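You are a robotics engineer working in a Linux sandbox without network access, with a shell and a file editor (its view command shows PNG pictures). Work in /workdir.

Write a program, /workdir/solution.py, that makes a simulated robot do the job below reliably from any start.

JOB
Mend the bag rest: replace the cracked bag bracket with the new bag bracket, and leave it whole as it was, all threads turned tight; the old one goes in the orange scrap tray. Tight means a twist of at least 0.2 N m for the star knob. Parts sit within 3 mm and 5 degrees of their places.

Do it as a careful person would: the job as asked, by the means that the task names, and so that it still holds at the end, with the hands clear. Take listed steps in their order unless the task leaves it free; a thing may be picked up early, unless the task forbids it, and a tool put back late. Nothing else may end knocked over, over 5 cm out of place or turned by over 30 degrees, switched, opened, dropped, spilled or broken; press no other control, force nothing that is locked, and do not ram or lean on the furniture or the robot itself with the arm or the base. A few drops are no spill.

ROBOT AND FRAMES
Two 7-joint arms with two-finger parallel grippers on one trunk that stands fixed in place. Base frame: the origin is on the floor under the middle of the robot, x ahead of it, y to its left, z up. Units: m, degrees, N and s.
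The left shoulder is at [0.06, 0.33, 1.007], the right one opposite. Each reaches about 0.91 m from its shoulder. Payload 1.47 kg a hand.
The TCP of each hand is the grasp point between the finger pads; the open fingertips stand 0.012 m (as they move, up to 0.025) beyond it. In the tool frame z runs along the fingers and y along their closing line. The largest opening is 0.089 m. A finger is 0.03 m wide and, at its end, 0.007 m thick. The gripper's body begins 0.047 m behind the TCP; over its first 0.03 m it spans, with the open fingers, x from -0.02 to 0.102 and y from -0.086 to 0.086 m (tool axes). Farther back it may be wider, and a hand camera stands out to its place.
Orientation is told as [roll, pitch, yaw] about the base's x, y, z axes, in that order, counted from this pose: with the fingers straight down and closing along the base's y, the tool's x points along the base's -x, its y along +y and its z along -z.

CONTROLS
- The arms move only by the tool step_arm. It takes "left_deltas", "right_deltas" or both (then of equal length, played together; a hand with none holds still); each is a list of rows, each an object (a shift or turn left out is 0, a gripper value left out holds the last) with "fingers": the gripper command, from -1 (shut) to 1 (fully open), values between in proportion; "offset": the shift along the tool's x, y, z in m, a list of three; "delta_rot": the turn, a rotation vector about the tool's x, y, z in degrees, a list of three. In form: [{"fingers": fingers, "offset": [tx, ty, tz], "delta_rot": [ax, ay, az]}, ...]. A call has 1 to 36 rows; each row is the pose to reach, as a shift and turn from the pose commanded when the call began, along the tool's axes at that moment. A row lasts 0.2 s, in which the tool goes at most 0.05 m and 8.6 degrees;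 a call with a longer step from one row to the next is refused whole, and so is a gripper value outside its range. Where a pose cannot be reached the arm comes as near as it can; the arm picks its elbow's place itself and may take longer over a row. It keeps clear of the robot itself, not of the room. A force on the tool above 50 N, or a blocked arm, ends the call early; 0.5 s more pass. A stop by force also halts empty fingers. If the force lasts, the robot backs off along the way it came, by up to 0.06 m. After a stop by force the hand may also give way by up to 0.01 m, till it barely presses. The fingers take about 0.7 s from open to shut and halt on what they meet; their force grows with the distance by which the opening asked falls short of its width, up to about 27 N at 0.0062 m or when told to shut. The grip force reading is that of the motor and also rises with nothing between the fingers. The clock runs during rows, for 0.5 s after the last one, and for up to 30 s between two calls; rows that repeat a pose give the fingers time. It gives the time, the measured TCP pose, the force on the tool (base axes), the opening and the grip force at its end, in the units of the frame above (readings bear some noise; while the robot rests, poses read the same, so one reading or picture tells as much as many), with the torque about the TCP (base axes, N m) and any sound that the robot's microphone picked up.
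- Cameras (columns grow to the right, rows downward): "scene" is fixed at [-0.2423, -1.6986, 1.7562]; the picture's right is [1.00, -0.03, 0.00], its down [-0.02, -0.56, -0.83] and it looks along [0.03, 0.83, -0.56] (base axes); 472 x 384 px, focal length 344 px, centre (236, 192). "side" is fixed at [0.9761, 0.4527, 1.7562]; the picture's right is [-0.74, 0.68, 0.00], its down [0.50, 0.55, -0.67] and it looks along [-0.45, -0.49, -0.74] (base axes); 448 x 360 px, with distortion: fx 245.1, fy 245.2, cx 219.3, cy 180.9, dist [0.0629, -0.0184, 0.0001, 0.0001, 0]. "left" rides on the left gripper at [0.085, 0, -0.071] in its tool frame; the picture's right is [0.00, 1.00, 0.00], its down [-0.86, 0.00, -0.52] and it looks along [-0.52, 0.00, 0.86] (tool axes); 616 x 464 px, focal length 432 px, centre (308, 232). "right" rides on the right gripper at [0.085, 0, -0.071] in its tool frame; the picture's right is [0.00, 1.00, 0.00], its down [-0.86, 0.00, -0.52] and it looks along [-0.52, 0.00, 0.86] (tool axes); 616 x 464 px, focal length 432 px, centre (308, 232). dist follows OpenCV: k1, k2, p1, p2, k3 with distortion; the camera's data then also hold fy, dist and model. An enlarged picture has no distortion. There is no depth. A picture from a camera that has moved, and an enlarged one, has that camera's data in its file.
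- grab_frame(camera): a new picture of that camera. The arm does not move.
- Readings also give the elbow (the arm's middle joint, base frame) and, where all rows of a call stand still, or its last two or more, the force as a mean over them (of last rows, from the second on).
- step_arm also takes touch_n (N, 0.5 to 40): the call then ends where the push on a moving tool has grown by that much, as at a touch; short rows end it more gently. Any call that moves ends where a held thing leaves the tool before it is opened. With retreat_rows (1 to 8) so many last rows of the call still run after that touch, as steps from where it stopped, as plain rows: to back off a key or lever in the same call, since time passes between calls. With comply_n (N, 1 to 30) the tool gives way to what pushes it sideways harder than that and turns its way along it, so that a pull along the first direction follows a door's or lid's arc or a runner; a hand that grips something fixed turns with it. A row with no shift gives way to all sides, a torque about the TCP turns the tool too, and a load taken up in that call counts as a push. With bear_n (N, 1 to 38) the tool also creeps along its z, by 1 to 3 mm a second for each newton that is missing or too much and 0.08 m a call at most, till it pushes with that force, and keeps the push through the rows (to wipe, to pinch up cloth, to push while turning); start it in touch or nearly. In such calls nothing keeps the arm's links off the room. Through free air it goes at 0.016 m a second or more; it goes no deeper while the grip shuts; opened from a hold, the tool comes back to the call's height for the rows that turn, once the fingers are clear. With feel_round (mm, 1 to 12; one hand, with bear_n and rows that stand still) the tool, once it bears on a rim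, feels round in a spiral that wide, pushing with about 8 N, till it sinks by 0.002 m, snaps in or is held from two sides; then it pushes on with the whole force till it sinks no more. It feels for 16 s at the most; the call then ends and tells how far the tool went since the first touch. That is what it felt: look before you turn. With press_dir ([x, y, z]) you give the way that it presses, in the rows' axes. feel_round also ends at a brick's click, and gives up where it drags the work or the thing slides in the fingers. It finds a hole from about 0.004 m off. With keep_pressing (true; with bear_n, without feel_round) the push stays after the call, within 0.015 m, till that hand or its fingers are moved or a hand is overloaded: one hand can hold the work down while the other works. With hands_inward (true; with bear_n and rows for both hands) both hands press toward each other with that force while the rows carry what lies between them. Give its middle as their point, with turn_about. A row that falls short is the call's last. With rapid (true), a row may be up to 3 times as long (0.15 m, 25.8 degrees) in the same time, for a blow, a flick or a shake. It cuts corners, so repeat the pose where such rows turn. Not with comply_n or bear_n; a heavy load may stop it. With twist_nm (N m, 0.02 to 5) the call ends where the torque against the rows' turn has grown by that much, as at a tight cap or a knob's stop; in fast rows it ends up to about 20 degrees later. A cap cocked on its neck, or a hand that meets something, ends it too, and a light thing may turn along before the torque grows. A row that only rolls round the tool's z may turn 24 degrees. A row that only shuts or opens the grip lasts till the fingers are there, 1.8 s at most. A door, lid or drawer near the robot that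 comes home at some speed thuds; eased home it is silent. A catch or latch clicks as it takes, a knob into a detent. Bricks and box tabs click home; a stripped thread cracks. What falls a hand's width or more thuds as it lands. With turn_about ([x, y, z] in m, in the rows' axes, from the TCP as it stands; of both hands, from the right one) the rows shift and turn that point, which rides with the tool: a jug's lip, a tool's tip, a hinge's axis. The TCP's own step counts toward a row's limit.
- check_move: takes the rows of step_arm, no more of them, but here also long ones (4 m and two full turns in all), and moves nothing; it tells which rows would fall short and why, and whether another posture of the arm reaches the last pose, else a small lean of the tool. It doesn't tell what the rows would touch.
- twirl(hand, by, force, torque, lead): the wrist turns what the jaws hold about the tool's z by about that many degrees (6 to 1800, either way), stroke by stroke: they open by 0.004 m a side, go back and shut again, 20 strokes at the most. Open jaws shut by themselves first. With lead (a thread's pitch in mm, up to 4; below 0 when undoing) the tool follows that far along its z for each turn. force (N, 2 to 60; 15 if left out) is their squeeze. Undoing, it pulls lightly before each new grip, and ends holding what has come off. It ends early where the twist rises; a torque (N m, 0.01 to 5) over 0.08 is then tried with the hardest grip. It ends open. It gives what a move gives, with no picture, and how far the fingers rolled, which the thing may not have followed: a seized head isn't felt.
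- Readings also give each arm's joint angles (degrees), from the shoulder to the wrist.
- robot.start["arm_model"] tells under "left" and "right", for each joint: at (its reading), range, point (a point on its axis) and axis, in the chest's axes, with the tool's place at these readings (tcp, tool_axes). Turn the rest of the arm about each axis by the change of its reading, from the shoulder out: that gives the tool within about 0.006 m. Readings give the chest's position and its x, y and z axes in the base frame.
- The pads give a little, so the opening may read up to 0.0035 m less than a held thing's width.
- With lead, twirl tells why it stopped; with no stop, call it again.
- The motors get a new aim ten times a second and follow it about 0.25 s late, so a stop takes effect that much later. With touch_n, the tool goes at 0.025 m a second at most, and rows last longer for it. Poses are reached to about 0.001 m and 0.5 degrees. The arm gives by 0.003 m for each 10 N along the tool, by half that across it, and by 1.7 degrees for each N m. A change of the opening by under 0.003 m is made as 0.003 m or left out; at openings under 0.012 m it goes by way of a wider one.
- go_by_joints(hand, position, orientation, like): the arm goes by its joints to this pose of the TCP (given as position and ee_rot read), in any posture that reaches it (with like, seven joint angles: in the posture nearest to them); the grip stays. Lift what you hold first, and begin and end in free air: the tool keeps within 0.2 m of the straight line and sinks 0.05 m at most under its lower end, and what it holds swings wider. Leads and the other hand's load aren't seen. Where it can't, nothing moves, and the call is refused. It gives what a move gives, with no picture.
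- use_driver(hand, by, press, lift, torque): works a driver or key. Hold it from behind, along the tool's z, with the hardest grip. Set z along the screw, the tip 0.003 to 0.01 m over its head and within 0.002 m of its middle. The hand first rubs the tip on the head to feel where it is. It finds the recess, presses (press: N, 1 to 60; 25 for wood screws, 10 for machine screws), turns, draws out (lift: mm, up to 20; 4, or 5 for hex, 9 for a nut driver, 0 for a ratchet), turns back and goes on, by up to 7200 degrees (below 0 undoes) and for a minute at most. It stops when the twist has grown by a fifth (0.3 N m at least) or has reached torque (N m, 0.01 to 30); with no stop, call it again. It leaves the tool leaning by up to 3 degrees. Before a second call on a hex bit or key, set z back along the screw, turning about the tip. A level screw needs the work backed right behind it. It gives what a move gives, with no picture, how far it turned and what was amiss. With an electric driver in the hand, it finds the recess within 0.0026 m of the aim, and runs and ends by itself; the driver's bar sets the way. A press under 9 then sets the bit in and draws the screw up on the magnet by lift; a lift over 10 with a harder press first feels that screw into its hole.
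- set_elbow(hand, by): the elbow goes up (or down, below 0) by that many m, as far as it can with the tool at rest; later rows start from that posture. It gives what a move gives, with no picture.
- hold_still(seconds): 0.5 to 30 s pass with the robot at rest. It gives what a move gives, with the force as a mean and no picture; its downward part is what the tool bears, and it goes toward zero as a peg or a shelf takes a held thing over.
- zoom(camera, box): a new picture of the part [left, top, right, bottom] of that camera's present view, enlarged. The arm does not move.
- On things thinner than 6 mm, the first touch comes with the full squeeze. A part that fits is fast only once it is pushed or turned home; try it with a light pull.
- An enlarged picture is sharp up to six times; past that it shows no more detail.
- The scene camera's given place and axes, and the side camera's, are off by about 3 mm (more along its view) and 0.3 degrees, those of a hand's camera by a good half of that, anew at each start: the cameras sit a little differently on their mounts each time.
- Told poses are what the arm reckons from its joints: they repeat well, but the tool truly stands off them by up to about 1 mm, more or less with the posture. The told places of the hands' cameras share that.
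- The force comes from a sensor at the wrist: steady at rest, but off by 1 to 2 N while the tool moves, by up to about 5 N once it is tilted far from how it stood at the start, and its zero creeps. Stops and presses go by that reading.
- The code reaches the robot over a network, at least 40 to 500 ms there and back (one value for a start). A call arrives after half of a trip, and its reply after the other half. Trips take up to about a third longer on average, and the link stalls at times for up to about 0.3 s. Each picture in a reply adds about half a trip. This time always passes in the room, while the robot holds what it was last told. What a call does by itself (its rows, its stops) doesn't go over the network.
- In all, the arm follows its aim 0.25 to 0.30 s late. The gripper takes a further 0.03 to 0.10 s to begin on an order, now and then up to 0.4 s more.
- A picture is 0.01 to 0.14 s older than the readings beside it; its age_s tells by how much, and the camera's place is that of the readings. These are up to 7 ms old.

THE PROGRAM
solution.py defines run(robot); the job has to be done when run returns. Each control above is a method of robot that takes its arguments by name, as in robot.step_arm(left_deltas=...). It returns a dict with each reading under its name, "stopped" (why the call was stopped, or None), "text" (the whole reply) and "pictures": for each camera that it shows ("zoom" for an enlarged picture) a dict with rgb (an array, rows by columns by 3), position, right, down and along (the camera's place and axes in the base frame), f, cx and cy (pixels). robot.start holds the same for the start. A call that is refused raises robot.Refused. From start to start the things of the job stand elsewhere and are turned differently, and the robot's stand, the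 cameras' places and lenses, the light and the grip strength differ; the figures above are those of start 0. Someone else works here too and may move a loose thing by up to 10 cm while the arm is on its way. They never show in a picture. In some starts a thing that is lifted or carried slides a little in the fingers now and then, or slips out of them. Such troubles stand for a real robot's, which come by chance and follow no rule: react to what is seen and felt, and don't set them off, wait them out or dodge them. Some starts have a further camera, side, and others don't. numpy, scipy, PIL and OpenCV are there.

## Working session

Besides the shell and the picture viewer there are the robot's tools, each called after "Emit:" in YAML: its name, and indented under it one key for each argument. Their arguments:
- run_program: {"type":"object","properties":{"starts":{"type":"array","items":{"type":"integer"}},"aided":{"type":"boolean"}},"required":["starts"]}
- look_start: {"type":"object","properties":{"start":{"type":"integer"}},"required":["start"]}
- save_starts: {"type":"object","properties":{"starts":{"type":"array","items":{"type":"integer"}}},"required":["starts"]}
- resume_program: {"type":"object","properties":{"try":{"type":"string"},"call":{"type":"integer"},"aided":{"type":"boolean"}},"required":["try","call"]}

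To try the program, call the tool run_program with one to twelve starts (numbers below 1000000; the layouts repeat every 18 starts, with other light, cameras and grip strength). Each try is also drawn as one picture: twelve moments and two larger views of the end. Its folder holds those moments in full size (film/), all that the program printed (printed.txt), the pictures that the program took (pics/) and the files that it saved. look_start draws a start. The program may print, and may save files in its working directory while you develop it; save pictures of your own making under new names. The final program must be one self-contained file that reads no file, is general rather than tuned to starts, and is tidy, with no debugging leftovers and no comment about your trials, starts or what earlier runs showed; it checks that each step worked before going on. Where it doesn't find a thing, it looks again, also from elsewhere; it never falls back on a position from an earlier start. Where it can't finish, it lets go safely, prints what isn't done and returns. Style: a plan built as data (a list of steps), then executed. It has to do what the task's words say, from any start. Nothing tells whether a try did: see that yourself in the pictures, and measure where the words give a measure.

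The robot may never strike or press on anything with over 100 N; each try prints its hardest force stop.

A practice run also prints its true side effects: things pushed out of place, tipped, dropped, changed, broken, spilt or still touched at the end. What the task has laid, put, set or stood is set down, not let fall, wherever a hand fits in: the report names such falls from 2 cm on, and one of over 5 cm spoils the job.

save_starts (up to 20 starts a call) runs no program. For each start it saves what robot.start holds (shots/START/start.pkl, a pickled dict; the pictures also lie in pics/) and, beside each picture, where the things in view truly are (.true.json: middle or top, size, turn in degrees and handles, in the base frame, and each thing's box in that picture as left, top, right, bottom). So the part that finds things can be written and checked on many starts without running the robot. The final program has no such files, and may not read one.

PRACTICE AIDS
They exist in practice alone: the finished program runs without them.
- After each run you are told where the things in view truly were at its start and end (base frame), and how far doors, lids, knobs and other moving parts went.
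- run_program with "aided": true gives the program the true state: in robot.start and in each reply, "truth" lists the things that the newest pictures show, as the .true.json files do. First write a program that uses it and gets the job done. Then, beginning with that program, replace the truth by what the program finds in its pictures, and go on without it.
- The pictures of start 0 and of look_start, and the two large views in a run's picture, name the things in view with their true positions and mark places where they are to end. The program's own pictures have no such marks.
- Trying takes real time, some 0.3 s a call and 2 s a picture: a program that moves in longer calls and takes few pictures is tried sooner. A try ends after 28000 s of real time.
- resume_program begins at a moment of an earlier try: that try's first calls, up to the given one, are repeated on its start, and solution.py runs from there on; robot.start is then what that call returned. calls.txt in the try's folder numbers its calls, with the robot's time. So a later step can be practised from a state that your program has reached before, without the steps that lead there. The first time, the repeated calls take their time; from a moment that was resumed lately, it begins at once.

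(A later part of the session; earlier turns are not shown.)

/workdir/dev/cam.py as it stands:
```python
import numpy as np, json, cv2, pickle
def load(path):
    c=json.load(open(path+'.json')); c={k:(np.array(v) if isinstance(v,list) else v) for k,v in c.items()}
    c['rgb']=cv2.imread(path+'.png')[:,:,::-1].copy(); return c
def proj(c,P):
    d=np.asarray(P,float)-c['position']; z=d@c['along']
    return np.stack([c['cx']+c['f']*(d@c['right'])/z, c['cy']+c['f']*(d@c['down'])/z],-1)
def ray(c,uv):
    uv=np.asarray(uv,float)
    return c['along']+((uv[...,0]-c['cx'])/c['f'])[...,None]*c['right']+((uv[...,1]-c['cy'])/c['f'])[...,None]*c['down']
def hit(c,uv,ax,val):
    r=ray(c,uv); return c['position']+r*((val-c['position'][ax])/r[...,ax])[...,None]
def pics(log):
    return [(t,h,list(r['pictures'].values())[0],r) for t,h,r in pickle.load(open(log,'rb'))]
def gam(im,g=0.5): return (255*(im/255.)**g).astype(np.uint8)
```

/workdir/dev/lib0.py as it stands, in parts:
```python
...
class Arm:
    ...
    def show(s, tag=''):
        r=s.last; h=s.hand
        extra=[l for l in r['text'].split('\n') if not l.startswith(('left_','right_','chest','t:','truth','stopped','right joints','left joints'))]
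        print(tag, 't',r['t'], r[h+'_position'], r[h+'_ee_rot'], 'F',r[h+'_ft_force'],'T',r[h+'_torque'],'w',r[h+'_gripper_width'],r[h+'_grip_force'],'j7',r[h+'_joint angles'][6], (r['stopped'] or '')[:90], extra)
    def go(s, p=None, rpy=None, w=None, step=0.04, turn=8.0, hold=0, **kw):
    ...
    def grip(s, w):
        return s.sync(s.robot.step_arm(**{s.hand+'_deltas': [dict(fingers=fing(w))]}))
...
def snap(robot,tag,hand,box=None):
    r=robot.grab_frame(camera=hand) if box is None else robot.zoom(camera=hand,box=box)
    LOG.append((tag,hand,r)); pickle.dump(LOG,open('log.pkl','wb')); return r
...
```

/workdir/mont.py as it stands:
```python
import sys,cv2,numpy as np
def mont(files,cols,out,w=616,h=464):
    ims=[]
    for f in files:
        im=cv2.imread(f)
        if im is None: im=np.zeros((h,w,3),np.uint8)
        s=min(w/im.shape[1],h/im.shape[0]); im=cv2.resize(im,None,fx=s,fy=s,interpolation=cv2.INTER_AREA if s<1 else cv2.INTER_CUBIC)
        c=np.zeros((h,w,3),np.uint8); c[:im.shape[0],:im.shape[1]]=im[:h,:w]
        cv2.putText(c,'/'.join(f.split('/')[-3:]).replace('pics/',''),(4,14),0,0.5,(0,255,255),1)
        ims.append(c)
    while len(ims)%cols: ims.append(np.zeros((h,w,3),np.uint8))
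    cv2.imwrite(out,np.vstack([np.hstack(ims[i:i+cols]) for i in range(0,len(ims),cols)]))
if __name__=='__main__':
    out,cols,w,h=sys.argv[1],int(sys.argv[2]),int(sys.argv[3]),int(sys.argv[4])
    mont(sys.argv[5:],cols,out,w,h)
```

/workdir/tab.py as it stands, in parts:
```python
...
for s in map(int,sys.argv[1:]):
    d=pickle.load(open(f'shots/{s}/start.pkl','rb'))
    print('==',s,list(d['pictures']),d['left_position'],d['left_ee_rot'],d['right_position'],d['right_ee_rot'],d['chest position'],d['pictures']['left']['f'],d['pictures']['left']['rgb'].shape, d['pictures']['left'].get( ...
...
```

Emit:
resume_program:
  try: "009_start6"
  call: 176
  aided: true

```text
start 6: the program ran to its end; ended at 413 s after 41 calls; force stops 0; side effects: none; picture: runs/010_start6/film.png
truly, at the start (base frame, m): new bag bracket middle [0.572, -0.061, 0.765], turned -110.0 degrees; clamp plate middle [0.68, -0.025, 0.802], turned -90.0 degrees; star knob middle [0.68, 0.009, 0.815], turned -90.0 degrees; star knob middle [0.68, -0.059, 0.815], turned -90.0 degrees; cracked bag bracket middle [0.68, -0.025, 0.807], turned -90.0 degrees; scrap top [0.666, 0.2, 0.744], turned 2.0 degrees; green grinding wheel middle [0.65, 0.335, 0.78], turned -90.0 degrees; orange scrap tray middle [0.666, 0.2, 0.755], turned 2.0 degrees; round wooden prop middle [0.65, 0.335, 0.755], turned -90.0 degrees; reducing bush middle [0.57, 0.425, 0.749], turned -90.0 degrees; brass hand nut middle [0.645, 0.438, 0.748], turned -90.0 degrees
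truly, at the end (base frame, m): new bag bracket middle [0.68, -0.026, 0.807], turned -88.0 degrees; clamp plate middle [0.687, -0.247, 0.744], turned -84.0 degrees; star knob middle [0.68, 0.009, 0.815], turned -74.0 degrees; cracked bag bracket middle [0.667, 0.199, 0.769], turned -178.0 degrees; scrap top [0.666, 0.2, 0.744], turned 2.0 degrees; orange scrap tray middle [0.666, 0.2, 0.755], turned 2.0 degrees; bag rest leaflet middle [0.966, 0.0, 0.873], turned -107.0 degrees; green grinding wheel middle [0.65, 0.335, 0.78], turned -90.0 degrees; round wooden prop middle [0.65, 0.335, 0.755], turned -90.0 degrees; reducing bush middle [0.57, 0.425, 0.749], turned -90.0 degrees; paper blotter middle [0.585, 0.51, 0.758], turned -90.0 degrees; brass hand nut middle [0.645, 0.438, 0.748], turned -90.0 degrees; blotter rest middle [0.585, 0.555, 0.751], turned -90.0 degrees; paper blotter middle [0.585, 0.6, 0.758], turned -90.0 degrees
ight hand): the torque grew by the amount asked; the commanded pose is now the measured one
still t 379.1 [0.6793, 0.007, 0.8324] [-0.1, 0.1, 68.7] F [0.5, -0.8, 0.0] T [-0.02, 0.1, -0.18] w 0.0248 27.9 j7 131.5  []
free t 382.8 [0.68, 0.0074, 0.8327] [-0.1, 0.3, 129.1] F [0.3, 0.2, 0.2] T [-0.04, 0.05, 0.0] w 0.036 0.0 j7 74.1  []
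regrip t 385.2 [0.6807, 0.0082, 0.8326] [-0.2, 0.3, 129.0] F [2.9, 2.0, 0.0] T [-0.02, -0.01, -0.07] w 0.0248 28.0 j7 74.2  []
more t 386.1 [0.6805, 0.0084, 0.8326] [-0.3, 0.3, 126.9] F [3.5, 2.1, -0.1] T [-0.01, -0.01, 0.28] w 0.0248 27.9 j7 76.3  []
more t 387.1 [0.6805, 0.0085, 0.8326] [-0.2, 0.3, 123.8] F [3.3, 2.2, -0.2] T [-0.01, 0.01, 0.27] w 0.0248 28.9 j7 79.3  []
more t 388.0 [0.6804, 0.0085, 0.8325] [-0.3, 0.3, 120.6] F [5.0, 3.2, -0.2] T [-0.06, 0.07, 0.29] w 0.0248 27.9 j7 82.2  []
more t 388.9 [0.6802, 0.0087, 0.8325] [-0.4, 0.3, 118.0] F [3.4, 2.7, -0.1] T [-0.02, 0.01, 0.37] w 0.0252 28.6 j7 84.8  []
more t 389.9 [0.6802, 0.0087, 0.8324] [-0.3, 0.2, 114.9] F [2.8, 3.4, -0.2] T [0.0, 0.02, 0.32] w 0.0252 28.0 j7 87.7  []
more t 390.9 [0.6804, 0.0084, 0.8324] [-0.2, 0.1, 111.6] F [3.7, 3.3, -0.1] T [-0.03, 0.07, 0.28] w 0.0256 28.3 j7 90.8  []
more t 391.9 [0.6805, 0.008, 0.8324] [-0.3, 0.0, 108.7] F [3.3, 2.8, -0.1] T [-0.02, 0.0, 0.26] w 0.0256 27.8 j7 93.5  []
more t 392.8 [0.6805, 0.0079, 0.8324] [-0.3, 0.1, 105.6] F [3.3, 2.7, 0.0] T [0.0, 0.01, 0.19] w 0.0256 28.3 j7 96.5  []
more t 393.8 [0.6803, 0.0076, 0.8325] [0.0, 0.2, 102.4] F [2.3, 2.3, 0.1] T [0.0, -0.04, 0.18] w 0.0256 27.7 j7 99.7  []
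more t 394.7 [0.6803, 0.007, 0.8324] [-0.2, 0.1, 99.5] F [2.8, 2.1, -0.1] T [-0.01, 0.03, 0.12] w 0.0256 28.2 j7 102.3  []
more t 395.6 [0.6801, 0.0074, 0.8324] [-0.3, 0.2, 96.5] F [1.6, 0.1, -0.1] T [-0.01, -0.02, 0.1] w 0.0252 28.3 j7 105.2  []
more t 396.6 [0.6802, 0.0078, 0.8325] [-0.3, 0.3, 93.5] F [3.3, 1.1, -0.1] T [0.01, -0.11, 0.16] w 0.0252 27.1 j7 108.3  []
more t 397.5 [0.6801, 0.0083, 0.8325] [-0.5, 0.3, 90.9] F [5.0, 2.6, -0.2] T [-0.06, 0.04, 0.26] w 0.0248 27.6 j7 110.7  []
more t 398.6 [0.6802, 0.0088, 0.8323] [-0.2, 0.2, 87.8] F [3.3, 2.1, -0.1] T [0.01, -0.05, 0.34] w 0.0252 28.0 j7 113.8  []
   TRUE star knob [([0.68, 0.009, 0.815], -74.0, 0)]
twirl t 413.4 [0.6793, 0.0068, 0.8322] [-0.1, 0.4, 57.4] F [0.2, 0.2, 0.1] T [-0.02, 0.04, 0.0] w 0.038 0.1 j7 143.0 the twist at the wrist rose to the torque asked for ['fingers rolled: 27.0', 'strokes: 2']
the twist at the wrist rose to the torque asked for
```

```bash
cd /workdir; d=$(ls -d runs/* | tail -1); head -20 $d/printed.txt | cut -c1-230 | sed 's/stopped in row/STOP/; s/(right hand): the force on.*//' ;  tail -2 $d/calls.txt
```

```text
turned t 335.8 [0.679, 0.0081, 0.8369] [-0.1, 0.1, 37.3] F [2.9, -1.6, 0.0] T [-0.03, 0.01, 0.01] w 0.0248 27.8 j7 161.2  []
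   TRUE star knob [([0.68, 0.009, 0.819], 23.0, 0)]
turned t 344.5 [0.6789, 0.0079, 0.8361] [-0.2, 0.1, 37.4] F [2.8, -1.8, -0.1] T [0.0, 0.05, 0.02] w 0.0256 28.0 j7 161.1  []
   TRUE star knob [([0.68, 0.009, 0.818], 71.0, 0)]
turned t 352.7 [0.6786, 0.0077, 0.8352] [-0.2, 0.2, 37.3] F [-0.2, -3.7, 0.4] T [0.07, 0.08, 0.02] w 0.0252 27.7 j7 161.4  []
   TRUE star knob [([0.68, 0.009, 0.817], 117.0, 0)]
turned t 361.5 [0.6794, 0.0081, 0.834] [-0.2, 0.0, 37.2] F [1.3, -1.0, 0.0] T [-0.05, 0.01, 0.01] w 0.0252 28.3 j7 161.5  []
   TRUE star knob [([0.68, 0.009, 0.817], 169.0, 0)]
turned t 369.8 [0.6789, 0.0079, 0.8332] [-0.2, 0.1, 37.2] F [2.9, -1.6, -0.1] T [-0.04, 0.03, 0.01] w 0.0256 27.7 j7 161.6  []
   TRUE star knob [([0.68, 0.009, 0.816], -143.0, 0)]
turned t 377.6 [0.6793, 0.007, 0.8324] [-0.1, 0.2, 68.6] F [0.8, 0.2, -0.1] T [-0.04, 0.06, -0.14] w 0.0248 27.7 j7 131.6 STOP 14 (right hand): the torque grew by the amount asked; the commanded pose is []
   TRUE star knob [([0.68, 0.009, 0.815], -68.0, 0)]
STOP 14 (right hand): the torque grew by the amount asked; the commanded pose is now the measured one
still t 379.1 [0.6793, 0.007, 0.8324] [-0.1, 0.1, 68.7] F [0.5, -0.8, 0.0] T [-0.02, 0.1, -0.18] w 0.0248 27.9 j7 131.5  []
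free t 382.8 [0.68, 0.0074, 0.8327] [-0.1, 0.3, 129.1] F [0.3, 0.2, 0.2] T [-0.04, 0.05, 0.0] w 0.036 0.0 j7 74.1  []
regrip t 385.2 [0.6807, 0.0082, 0.8326] [-0.2, 0.3, 129.0] F [2.9, 2.0, 0.0] T [-0.02, -0.01, -0.07] w 0.0248 28.0 j7 74.2  []
more t 386.1 [0.6805, 0.0084, 0.8326] [-0.3, 0.3, 126.9] F [3.5, 2.1, -0.1] T [-0.01, -0.01, 0.28] w 0.0248 27.9 j7 76.3  []
more t 387.1 [0.6805, 0.0085, 0.8326] [-0.2, 0.3, 123.8] F [3.3, 2.2, -0.2] T [-0.01, 0.01, 0.27] w 0.0248 28.9 j7 79.3  []
more t 388.0 [0.6804, 0.0085, 0.8325] [-0.3, 0.3, 120.6] F [5.0, 3.2, -0.2] T [-0.06, 0.07, 0.29] w 0.0248 27.9 j7 82.2  []
more t 388.9 [0.6802, 0.0087, 0.8325] [-0.4, 0.3, 118.0] F [3.4, 2.7, -0.1] T [-0.02, 0.01, 0.37] w 0.0252 28.6 j7 84.8  []
216 400.1 s step_arm
217 413.4 s twirl
```

```bash
cd /workdir && d=runs/010_start6; ls $d/pics/*.png | xargs -n1 basename | tr '\n' ' '; echo; diff <(sed -n '125,176p' runs/009_start6/calls.txt | cut -d' ' -f1,2,4) <(sed -n '125,176p' $d/calls.txt| cut -d' ' -f1,2,4) -y -W 60 | sed -n '1,52p' | awk 'NR%3==0'; python3 mont.py pics/m.png 4 400 302 $(ls $d/pics/*.png | grep -v 000_ | grep -v zoom | tail -19 | head -8)
```

```text
218_right.png 221_right.png 225_right.png 228_right.png 231_right.png 235_right.png 257_right.png 
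127 228.0 grab_frame		127 228.0 grab_frame
130 237.5 step_arm		130 237.5 step_arm
133 246.0 step_arm		133 246.0 step_arm
136 248.5 grab_frame		136 248.5 grab_frame
139 255.0 step_arm		139 255.0 step_arm
142 258.6 grab_frame	     |	142 259.7 grab_frame
145 266.2 grab_frame	     |	145 280.9 grab_frame
148 268.9 grab_frame	     |	148 284.5 grab_frame
151 274.9 step_arm	     |	151 290.8 step_arm
154 279.4 grab_frame	     |	154 295.2 grab_frame
157 283.0 grab_frame	     |	157 298.9 grab_frame
160 286.6 step_arm	     |	160 302.9 step_arm
163 289.0 step_arm	     |	163 305.3 step_arm
166 292.4 step_arm	     |	166 308.7 step_arm
169 295.9 grab_frame	     |	169 311.8 grab_frame
172 304.3 step_arm	     |	172 322.3 step_arm
175 308.9 grab_frame	     |	175 326.9 grab_frame
```

View /workdir/pics/m.png

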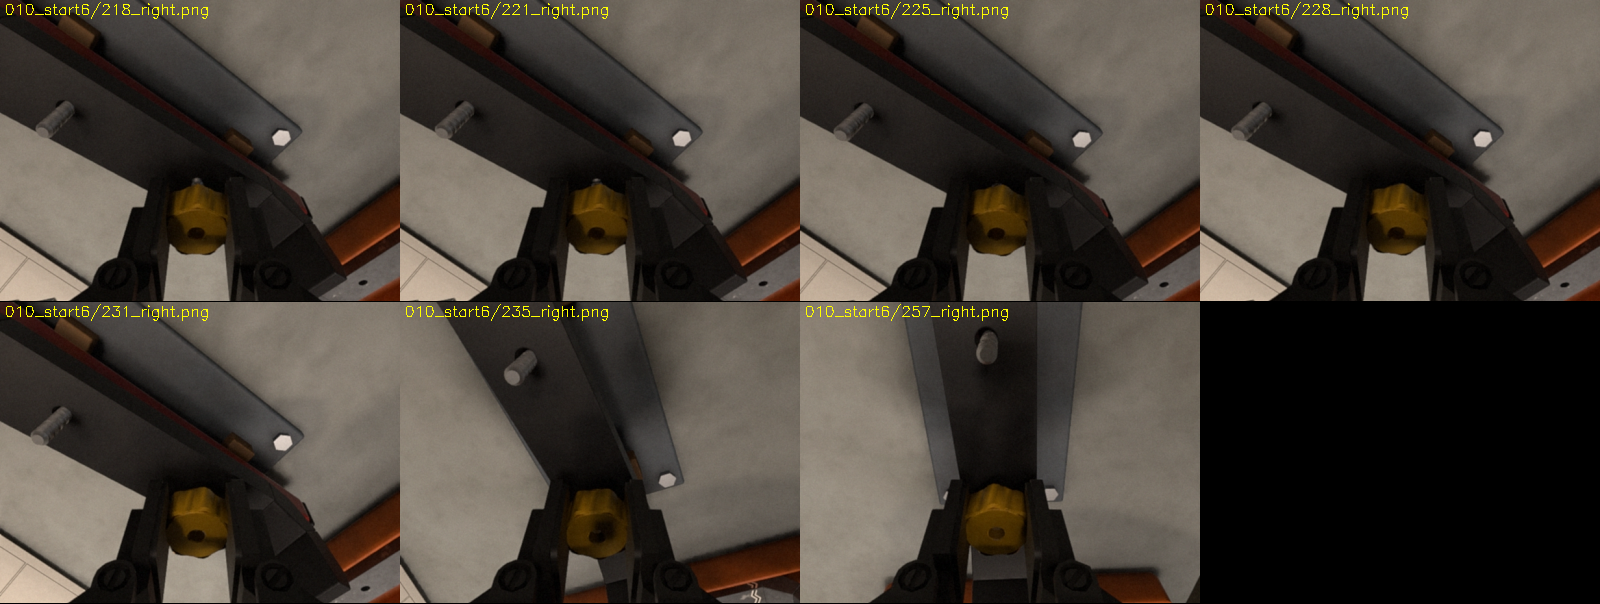

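```bash
cd /workdir && cat dev/lib0.py > solution.py; cat >> solution.py <<'E'
def run(robot):
    R = Arm(robot,'right'); L = Arm(robot,'left')
    R.go([0.45,-0.25,1.0],[0,0,0],w=0.05)
    # left camera looks level along -y at the right hand
    L.go([0.45,0.10,1.05],[0,0,90]); L.go([0.45,0.03,1.12],[0,-59,90]); L.show()
    snap(robot,'side','left')
    R.go([0.45,-0.25,1.0],[0,0,-90]); snap(robot,'back','left')
    R.grip(0.03); snap(robot,'back','left')
    L.go([0.40,0.25,1.1],[0,0,90])
    R.go([0.52,-0.45,0.92],[0,-45,-10],w=0.089); snap(robot,'boxes','right')
E
```

```text
(no output)
```

Emit:
run_program:
  starts: [5]

```text
start 5: the program ran to its end; ended at 19 s after 11 calls; force stops 0; side effects: none; picture: runs/011_start5/film.png
truly, at the start (base frame, m): new bag bracket middle [0.621, -0.288, 0.765], turned -35.0 degrees; clamp plate middle [0.68, -0.075, 0.802], turned -90.0 degrees; star knob middle [0.68, -0.041, 0.815], turned -90.0 degrees; star knob middle [0.68, -0.109, 0.815], turned -90.0 degrees; cracked bag bracket middle [0.68, -0.075, 0.807], turned -90.0 degrees; scrap top [0.681, 0.121, 0.744], turned 5.0 degrees; orange scrap tray middle [0.681, 0.121, 0.755], turned 5.0 degrees; green grinding wheel middle [0.65, 0.285, 0.78], turned -90.0 degrees; round wooden prop middle [0.65, 0.285, 0.755], turned -90.0 degrees; reducing bush middle [0.57, 0.375, 0.749], turned -90.0 degrees; green plug middle [0.547, -0.454, 0.746], turned 0.0 degrees; brass hand nut middle [0.645, 0.388, 0.748], turned -90.0 degrees
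truly, at the end (base frame, m): new bag bracket middle [0.621, -0.288, 0.765], turned -35.0 degrees; clamp plate middle [0.68, -0.075, 0.802], turned -90.0 degrees; star knob middle [0.68, -0.041, 0.815], turned -90.0 degrees; star knob middle [0.68, -0.109, 0.815], turned -90.0 degrees; cracked bag bracket middle [0.68, -0.075, 0.807], turned -90.0 degrees; scrap top [0.681, 0.121, 0.744], turned 5.0 degrees; yellow plug middle [0.596, -0.46, 0.746], turned 180.0 degrees; red plug middle [0.635, -0.439, 0.746], turned 0.0 degrees; blue plug middle [0.679, -0.434, 0.746], turned 0.0 degrees; green grinding wheel middle [0.65, 0.285, 0.78], turned -90.0 degrees; reducing bush middle [0.57, 0.375, 0.749], turned -90.0 degrees; round wooden prop middle [0.65, 0.285, 0.755], turned -90.0 degrees; paper blotter middle [0.585, 0.46, 0.758], turned -90.0 degrees; brass hand nut middle [0.645, 0.388, 0.748], turned -90.0 degrees
 t 7.3 [0.4501, 0.0356, 1.115] [0.0, -54.4, 89.8] F [1.1, -0.2, -0.6] T [0.13, 0.11, 0.15] w 0.0888 0.1 j7 -53.0  ['left hand out of reach, approached as far as the arm can: row 8 (row 8: the arm would meet the other arm; short by 0.008 m and 5.0 degrees)']
```

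```bash
cd /workdir && python3 - <<'E'
import sys,glob; sys.path.insert(0,'dev')
from cam import *
from lib0 import rot_of
P=pics(sorted(glob.glob('runs/*'))[-1]+'/log.pkl')
ims=[]
for i,(t,h,c,r) in enumerate(P):
    im=np.ascontiguousarray(gam(c['rgb'],0.5)[:,:,::-1])
    if i<3:
        p=np.array(r['right_position'])
        for a in np.arange(-0.12,0.121,0.02):
            q=proj(c,p+np.array([[a,0,-0.04],[a,0,0.2]])).astype(int); cv2.line(im,tuple(q[0]),tuple(q[1]),(0,255,0) if abs(a)>1e-6 else (0,0,255),1)
        for z in np.arange(-0.04,0.201,0.02):
            q=proj(c,p+np.array([[-0.12,0,z],[0.12,0,z]])).astype(int); cv2.line(im,tuple(q[0]),tuple(q[1]),(0,255,0) if abs(z)>1e-6 else (0,0,255),1)
    else: print(c['position'],c['along'])
    ims.append(cv2.rotate(im,cv2.ROTATE_180))
cv2.imwrite('pics/m.png',np.vstack([np.hstack(ims[:2]),np.hstack(ims[2:])]))
E
```

```text
Traceback (most recent call last):
  File "<stdin>", line 9, in <module>
KeyError: 'right_position'
```

View /workdir/pics/m.png

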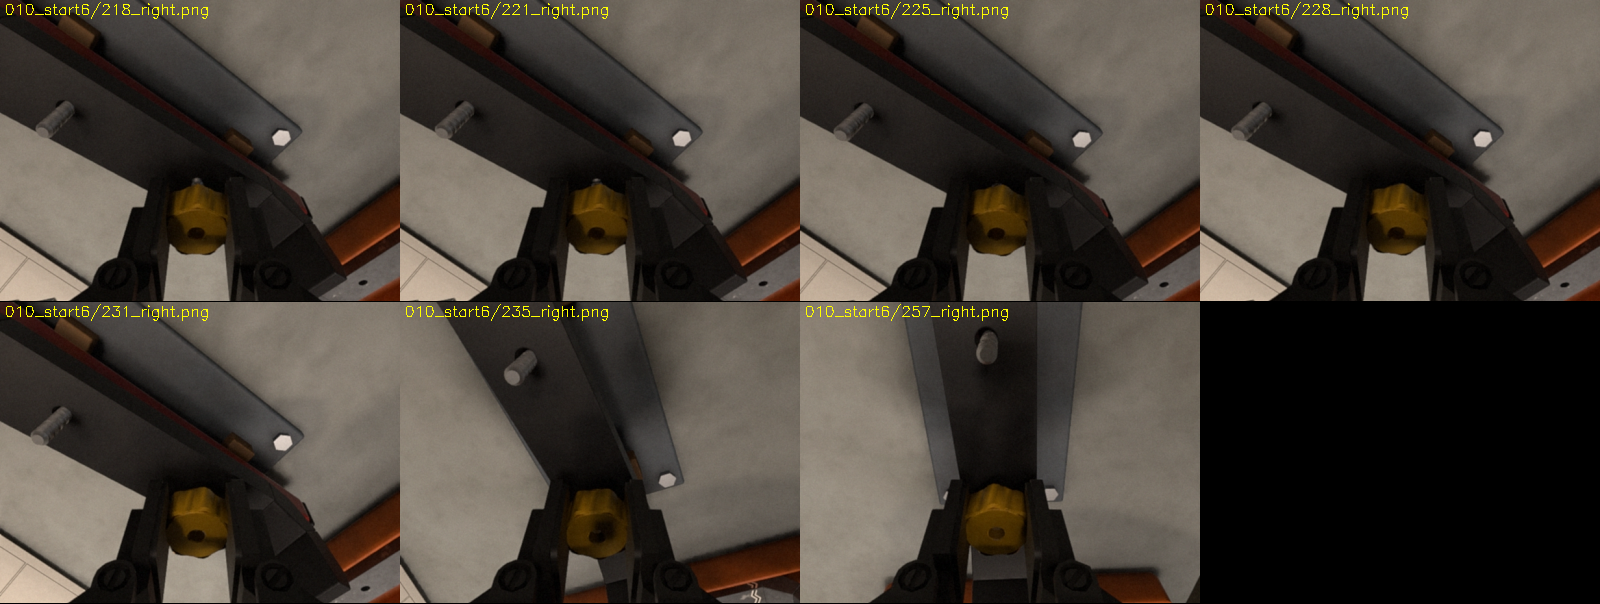

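```bash
cd /workdir && python3 - <<'E'
import sys,glob; sys.path.insert(0,'dev')
from cam import *
P=pics(sorted(glob.glob('runs/*'))[-1]+'/log.pkl')
print(P[0][3].keys(), P[0][3]['text'])
ims=[]
for i,(t,h,c,r) in enumerate(P):
    im=np.ascontiguousarray(gam(c['rgb'],0.5)[:,:,::-1])
    if i<3:
        p=np.array([0.45,-0.25,1.0])
        for a in np.arange(-0.12,0.121,0.02):
            q=proj(c,p+np.array([[a,0,-0.04],[a,0,0.2]])).astype(int); cv2.line(im,tuple(q[0]),tuple(q[1]),(0,255,0) if abs(a)>1e-6 else (0,0,255),1)
        for z in np.arange(-0.04,0.201,0.02):
            q=proj(c,p+np.array([[-0.12,0,z],[0.12,0,z]])).astype(int); cv2.line(im,tuple(q[0]),tuple(q[1]),(0,255,0) if abs(z)>1e-6 else (0,0,255),1)
    else: print(c['position'],c['along'])
    ims.append(cv2.rotate(im,cv2.ROTATE_180))
cv2.imwrite('pics/m.png',np.vstack([np.hstack(ims[:2]),np.hstack(ims[2:])]))
E
```

```text
dict_keys(['stopped', 'text', 'taken', 'pictures']) taken
[ 0.4121 -0.4314  0.9096] [ 0.9567 -0.1689 -0.2374]
```

View /workdir/pics/m.png

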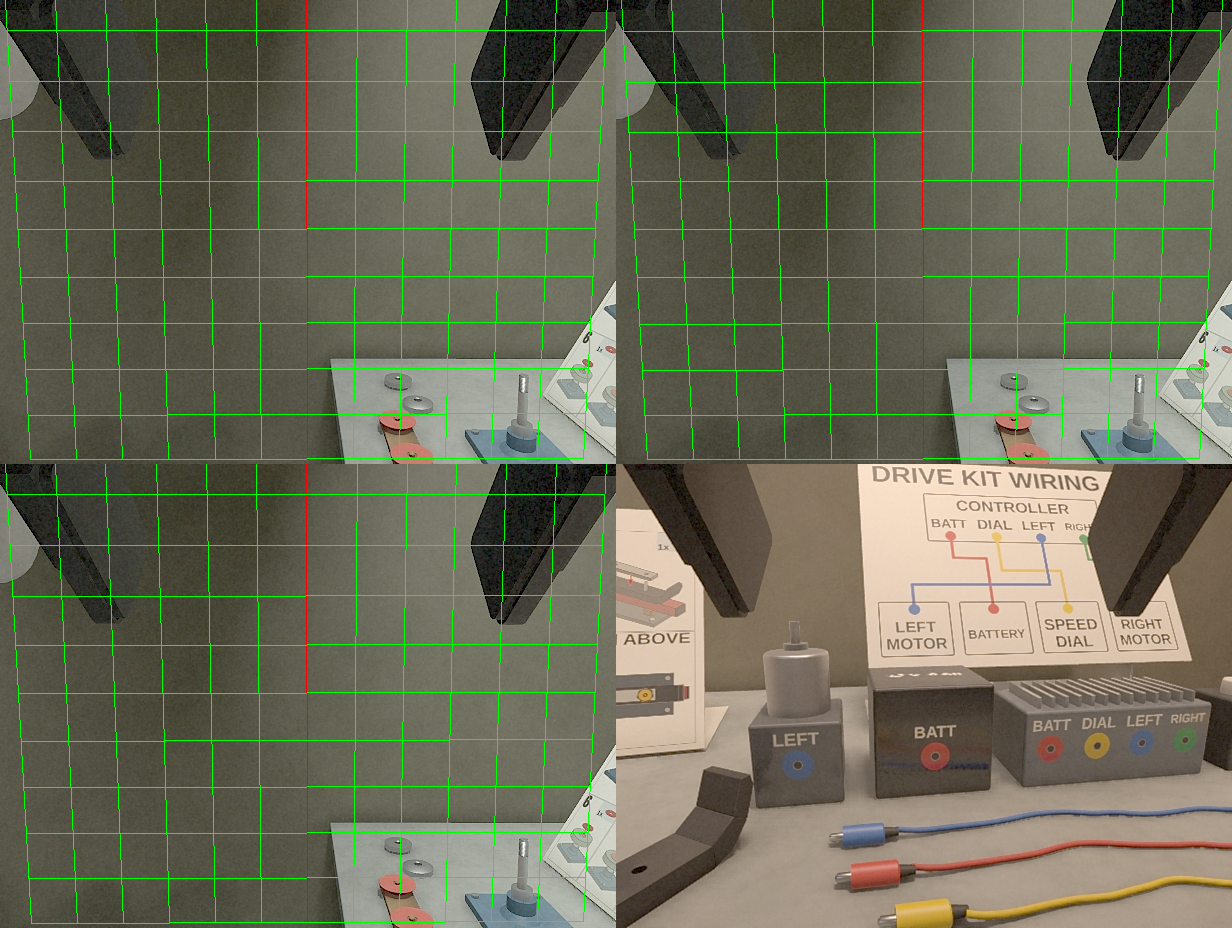

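```bash
cd /workdir && cat dev/lib0.py > solution.py; cat >> solution.py <<'E'
def run(robot):
    R = Arm(robot,'right'); L = Arm(robot,'left')
    R.go([0.45,-0.25,1.0],[0,0,0],w=0.05)
    L.go([0.45,0.2,1.05],[0,0,135]); L.go([0.45,0.2,1.05],[0,0,270]); L.go([0.45,-0.02,1.10],[0,-55,270]); L.show()
    snap(robot,'side','left')
    R.go([0.45,-0.25,1.0],[0,0,-90]); snap(robot,'back','left')
E
```

```text
(no output)
```

Emit:
run_program:
  starts: [5]
  aided: true

```text
start 5: the program ran to its end; ended at 17 s after 7 calls; force stops 0; side effects: none; picture: runs/012_start5/film.png
truly, at the start (base frame, m): new bag bracket middle [0.621, -0.288, 0.765], turned -35.0 degrees; clamp plate middle [0.68, -0.075, 0.802], turned -90.0 degrees; star knob middle [0.68, -0.041, 0.815], turned -90.0 degrees; star knob middle [0.68, -0.109, 0.815], turned -90.0 degrees; cracked bag bracket middle [0.68, -0.075, 0.807], turned -90.0 degrees; scrap top [0.681, 0.121, 0.744], turned 5.0 degrees; orange scrap tray middle [0.681, 0.121, 0.755], turned 5.0 degrees; green grinding wheel middle [0.65, 0.285, 0.78], turned -90.0 degrees; round wooden prop middle [0.65, 0.285, 0.755], turned -90.0 degrees; reducing bush middle [0.57, 0.375, 0.749], turned -90.0 degrees; green plug middle [0.547, -0.454, 0.746], turned 0.0 degrees; brass hand nut middle [0.645, 0.388, 0.748], turned -90.0 degrees
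truly, at the end (base frame, m): new bag bracket middle [0.621, -0.288, 0.765], turned -35.0 degrees; clamp plate middle [0.68, -0.075, 0.802], turned -90.0 degrees; star knob middle [0.68, -0.041, 0.815], turned -90.0 degrees; star knob middle [0.68, -0.109, 0.815], turned -90.0 degrees; cracked bag bracket middle [0.68, -0.075, 0.807], turned -90.0 degrees; scrap top [0.681, 0.121, 0.744], turned 5.0 degrees; green plug middle [0.547, -0.454, 0.746], turned 0.0 degrees; yellow plug middle [0.596, -0.46, 0.746], turned 180.0 degrees; red plug middle [0.635, -0.439, 0.746], turned 0.0 degrees; blue plug middle [0.679, -0.434, 0.746], turned 0.0 degrees; orange scrap tray middle [0.681, 0.121, 0.755], turned 5.0 degrees
 t 12.3 [0.4497, -0.02, 1.0997] [0.1, -54.6, -90.0] F [-0.9, 1.4, -0.1] T [-0.19, -0.08, 0.11] w 0.0888 0.0 j7 84.0  []
```

```bash
cd /workdir && python3 - <<'E'
import sys,glob; sys.path.insert(0,'dev')
from cam import *
P=pics(sorted(glob.glob('runs/*'))[-1]+'/log.pkl')
ims=[]
for i,(t,h,c,r) in enumerate(P):
    im=np.ascontiguousarray(gam(c['rgb'],0.5)[:,:,::-1])
    p=np.array([0.45,-0.25,1.0])
    for a in np.arange(-0.12,0.121,0.02):
        q=proj(c,p+np.array([[a,0,-0.04],[a,0,0.2]])).astype(int); cv2.line(im,tuple(q[0]),tuple(q[1]),(0,255,0) if abs(a)>1e-6 else (0,0,255),1)
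    for z in np.arange(-0.04,0.201,0.02):
        q=proj(c,p+np.array([[-0.12,0,z],[0.12,0,z]])).astype(int); cv2.line(im,tuple(q[0]),tuple(q[1]),(0,255,0) if abs(z)>1e-6 else (0,0,255),1)
    ims.append(cv2.rotate(im,cv2.ROTATE_180))
cv2.imwrite('pics/m.png',np.hstack(ims))
E
```

```text
(no output)
```

View /workdir/pics/m.png

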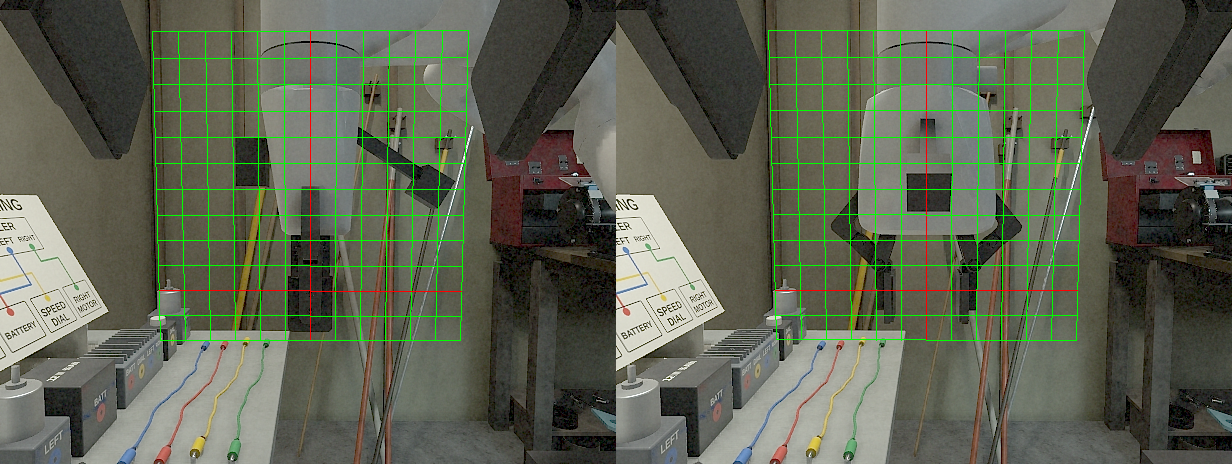

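```bash
cd /workdir && python3 - <<'E'
import sys,glob,json; sys.path.insert(0,'dev')
from cam import *
# colour statistics of table / knob / tray / bracket in all start pictures
def patch(c,P,r=1):
    u,v=proj(c,P).astype(int); H,W=c['rgb'].shape[:2]
    if not(3<u<W-3 and 3<v<300): return None
    return np.median(c['rgb'][v-r:v+r+1,u-r:u+r+1].reshape(-1,3),0).astype(int)
for s in range(18):
    d=pickle.load(open(f'shots/{s}/start.pkl','rb'))
    T={t['name']:t for h in('left','right') for t in json.load(open(f'shots/{s}/pics/000_{h}.true.json'))['things']}
    pc=np.array(T['clamp plate']['centre']); out=[]
    for h in ('right','left'):
        c=d['pictures'][h]
        o=[('tab',patch(c,[pc[0]-0.165,c['position'][1],0.74],3)),('tray',patch(c,np.array(T['scrap']['top'])-[0.08,0,0],2)),('br',patch(c,np.array(T['new bag bracket']['centre'])-[0,0,0.009]))]
        im=c['rgb'].astype(float); y=np.minimum(im[...,0],im[...,1])-im[...,2]
        k=[]
        for dy in(-0.034,0.034):
            u,v=proj(c,pc+[0,dy,0.02]).astype(int)
            if 12<u<604 and 12<v<452:
                w=y[v-10:v+10,u-10:u+10]; i=np.unravel_index(np.argsort(w.ravel())[-60],w.shape)
                if w[i]>25: k.append(c['rgb'][v-10+i[0],u-10+i[1]])
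        o.append(('knob',k[0] if k else None))
        out.append(h[0]+': '+' '.join(f'{n}{tuple(map(int,p))}' for n,p in o if p is not None))
    print(s,' | '.join(out).replace(', ',','))
E
```

```text
0 r: tab(108,101,87) knob(175,124,17) | l: tab(120,110,95) tray(160,75,35) knob(94,66,13)
1 r: tab(134,121,103) knob(231,161,23) | l: tab(122,117,105) tray(179,86,38) knob(240,178,28)
2 r: tab(116,106,92) knob(209,149,22) | l: tab(91,82,71) tray(144,66,32) knob(204,143,24)
3 r: tab(139,133,118) tray(159,79,40) br(53,49,45) knob(214,156,23) | l: tab(114,112,101) tray(161,82,42) br(46,43,40) knob(194,147,24)
4 r: tab(109,102,92) br(45,40,41) | l: tab(116,110,103) tray(170,85,47) br(51,47,45) knob(236,177,42)
5 r: tab(105,87,68) br(50,39,31) knob(210,136,18) | l: tab(89,93,83) tray(123,66,32) knob(153,122,14)
6 r: tab(106,98,88) tray(167,78,40) br(51,46,43) knob(218,155,29) | l: tab(105,103,96) tray(161,80,39) br(45,42,40) knob(106,81,27)
7 r: tab(146,136,113) knob(236,170,24) | l: tab(158,151,130) tray(186,91,42) knob(253,185,28)
8 r: tab(98,98,91) br(36,34,34) knob(149,113,17) | l: tab(104,104,97) tray(151,73,32) knob(200,152,28)
9 r: tab(124,127,117) br(56,56,55) knob(205,158,26) | l: tab(136,132,120) tray(183,91,45) br(46,43,40) knob(75,55,18)
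10 r: tab(164,157,137) tray(183,87,38) knob(251,185,28) | l: tab(134,131,115) tray(174,86,37) knob(231,173,27)
11 r: tab(160,147,125) knob(249,175,24) | l: tab(137,138,120) tray(172,86,38) knob(212,163,23)
12 r: tab(133,125,108) br(49,46,42) knob(204,147,18) | l: tab(114,112,98) tray(149,73,31) br(53,50,42) knob(196,146,18)
13 r: tab(138,135,117) knob(209,157,22) | l: tab(120,112,100) tray(163,79,39) knob(201,146,21)
14 r: tab(113,94,78) br(45,35,30) knob(202,129,14) | l: tab(110,102,91) br(58,52,46) knob(237,168,24)
15 r: tab(130,121,112) tray(155,69,30) knob(196,141,20) | l: tab(135,130,122) tray(179,85,38) knob(215,159,26)
16 r: tab(126,119,110) tray(182,85,39) br(54,50,48) knob(213,153,28) | l: tab(122,119,112) tray(166,81,40) knob(117,83,13)
17 r: tab(131,123,110) knob(204,148,22) | l: tab(117,111,102) tray(152,74,37) knob(224,164,26)
```

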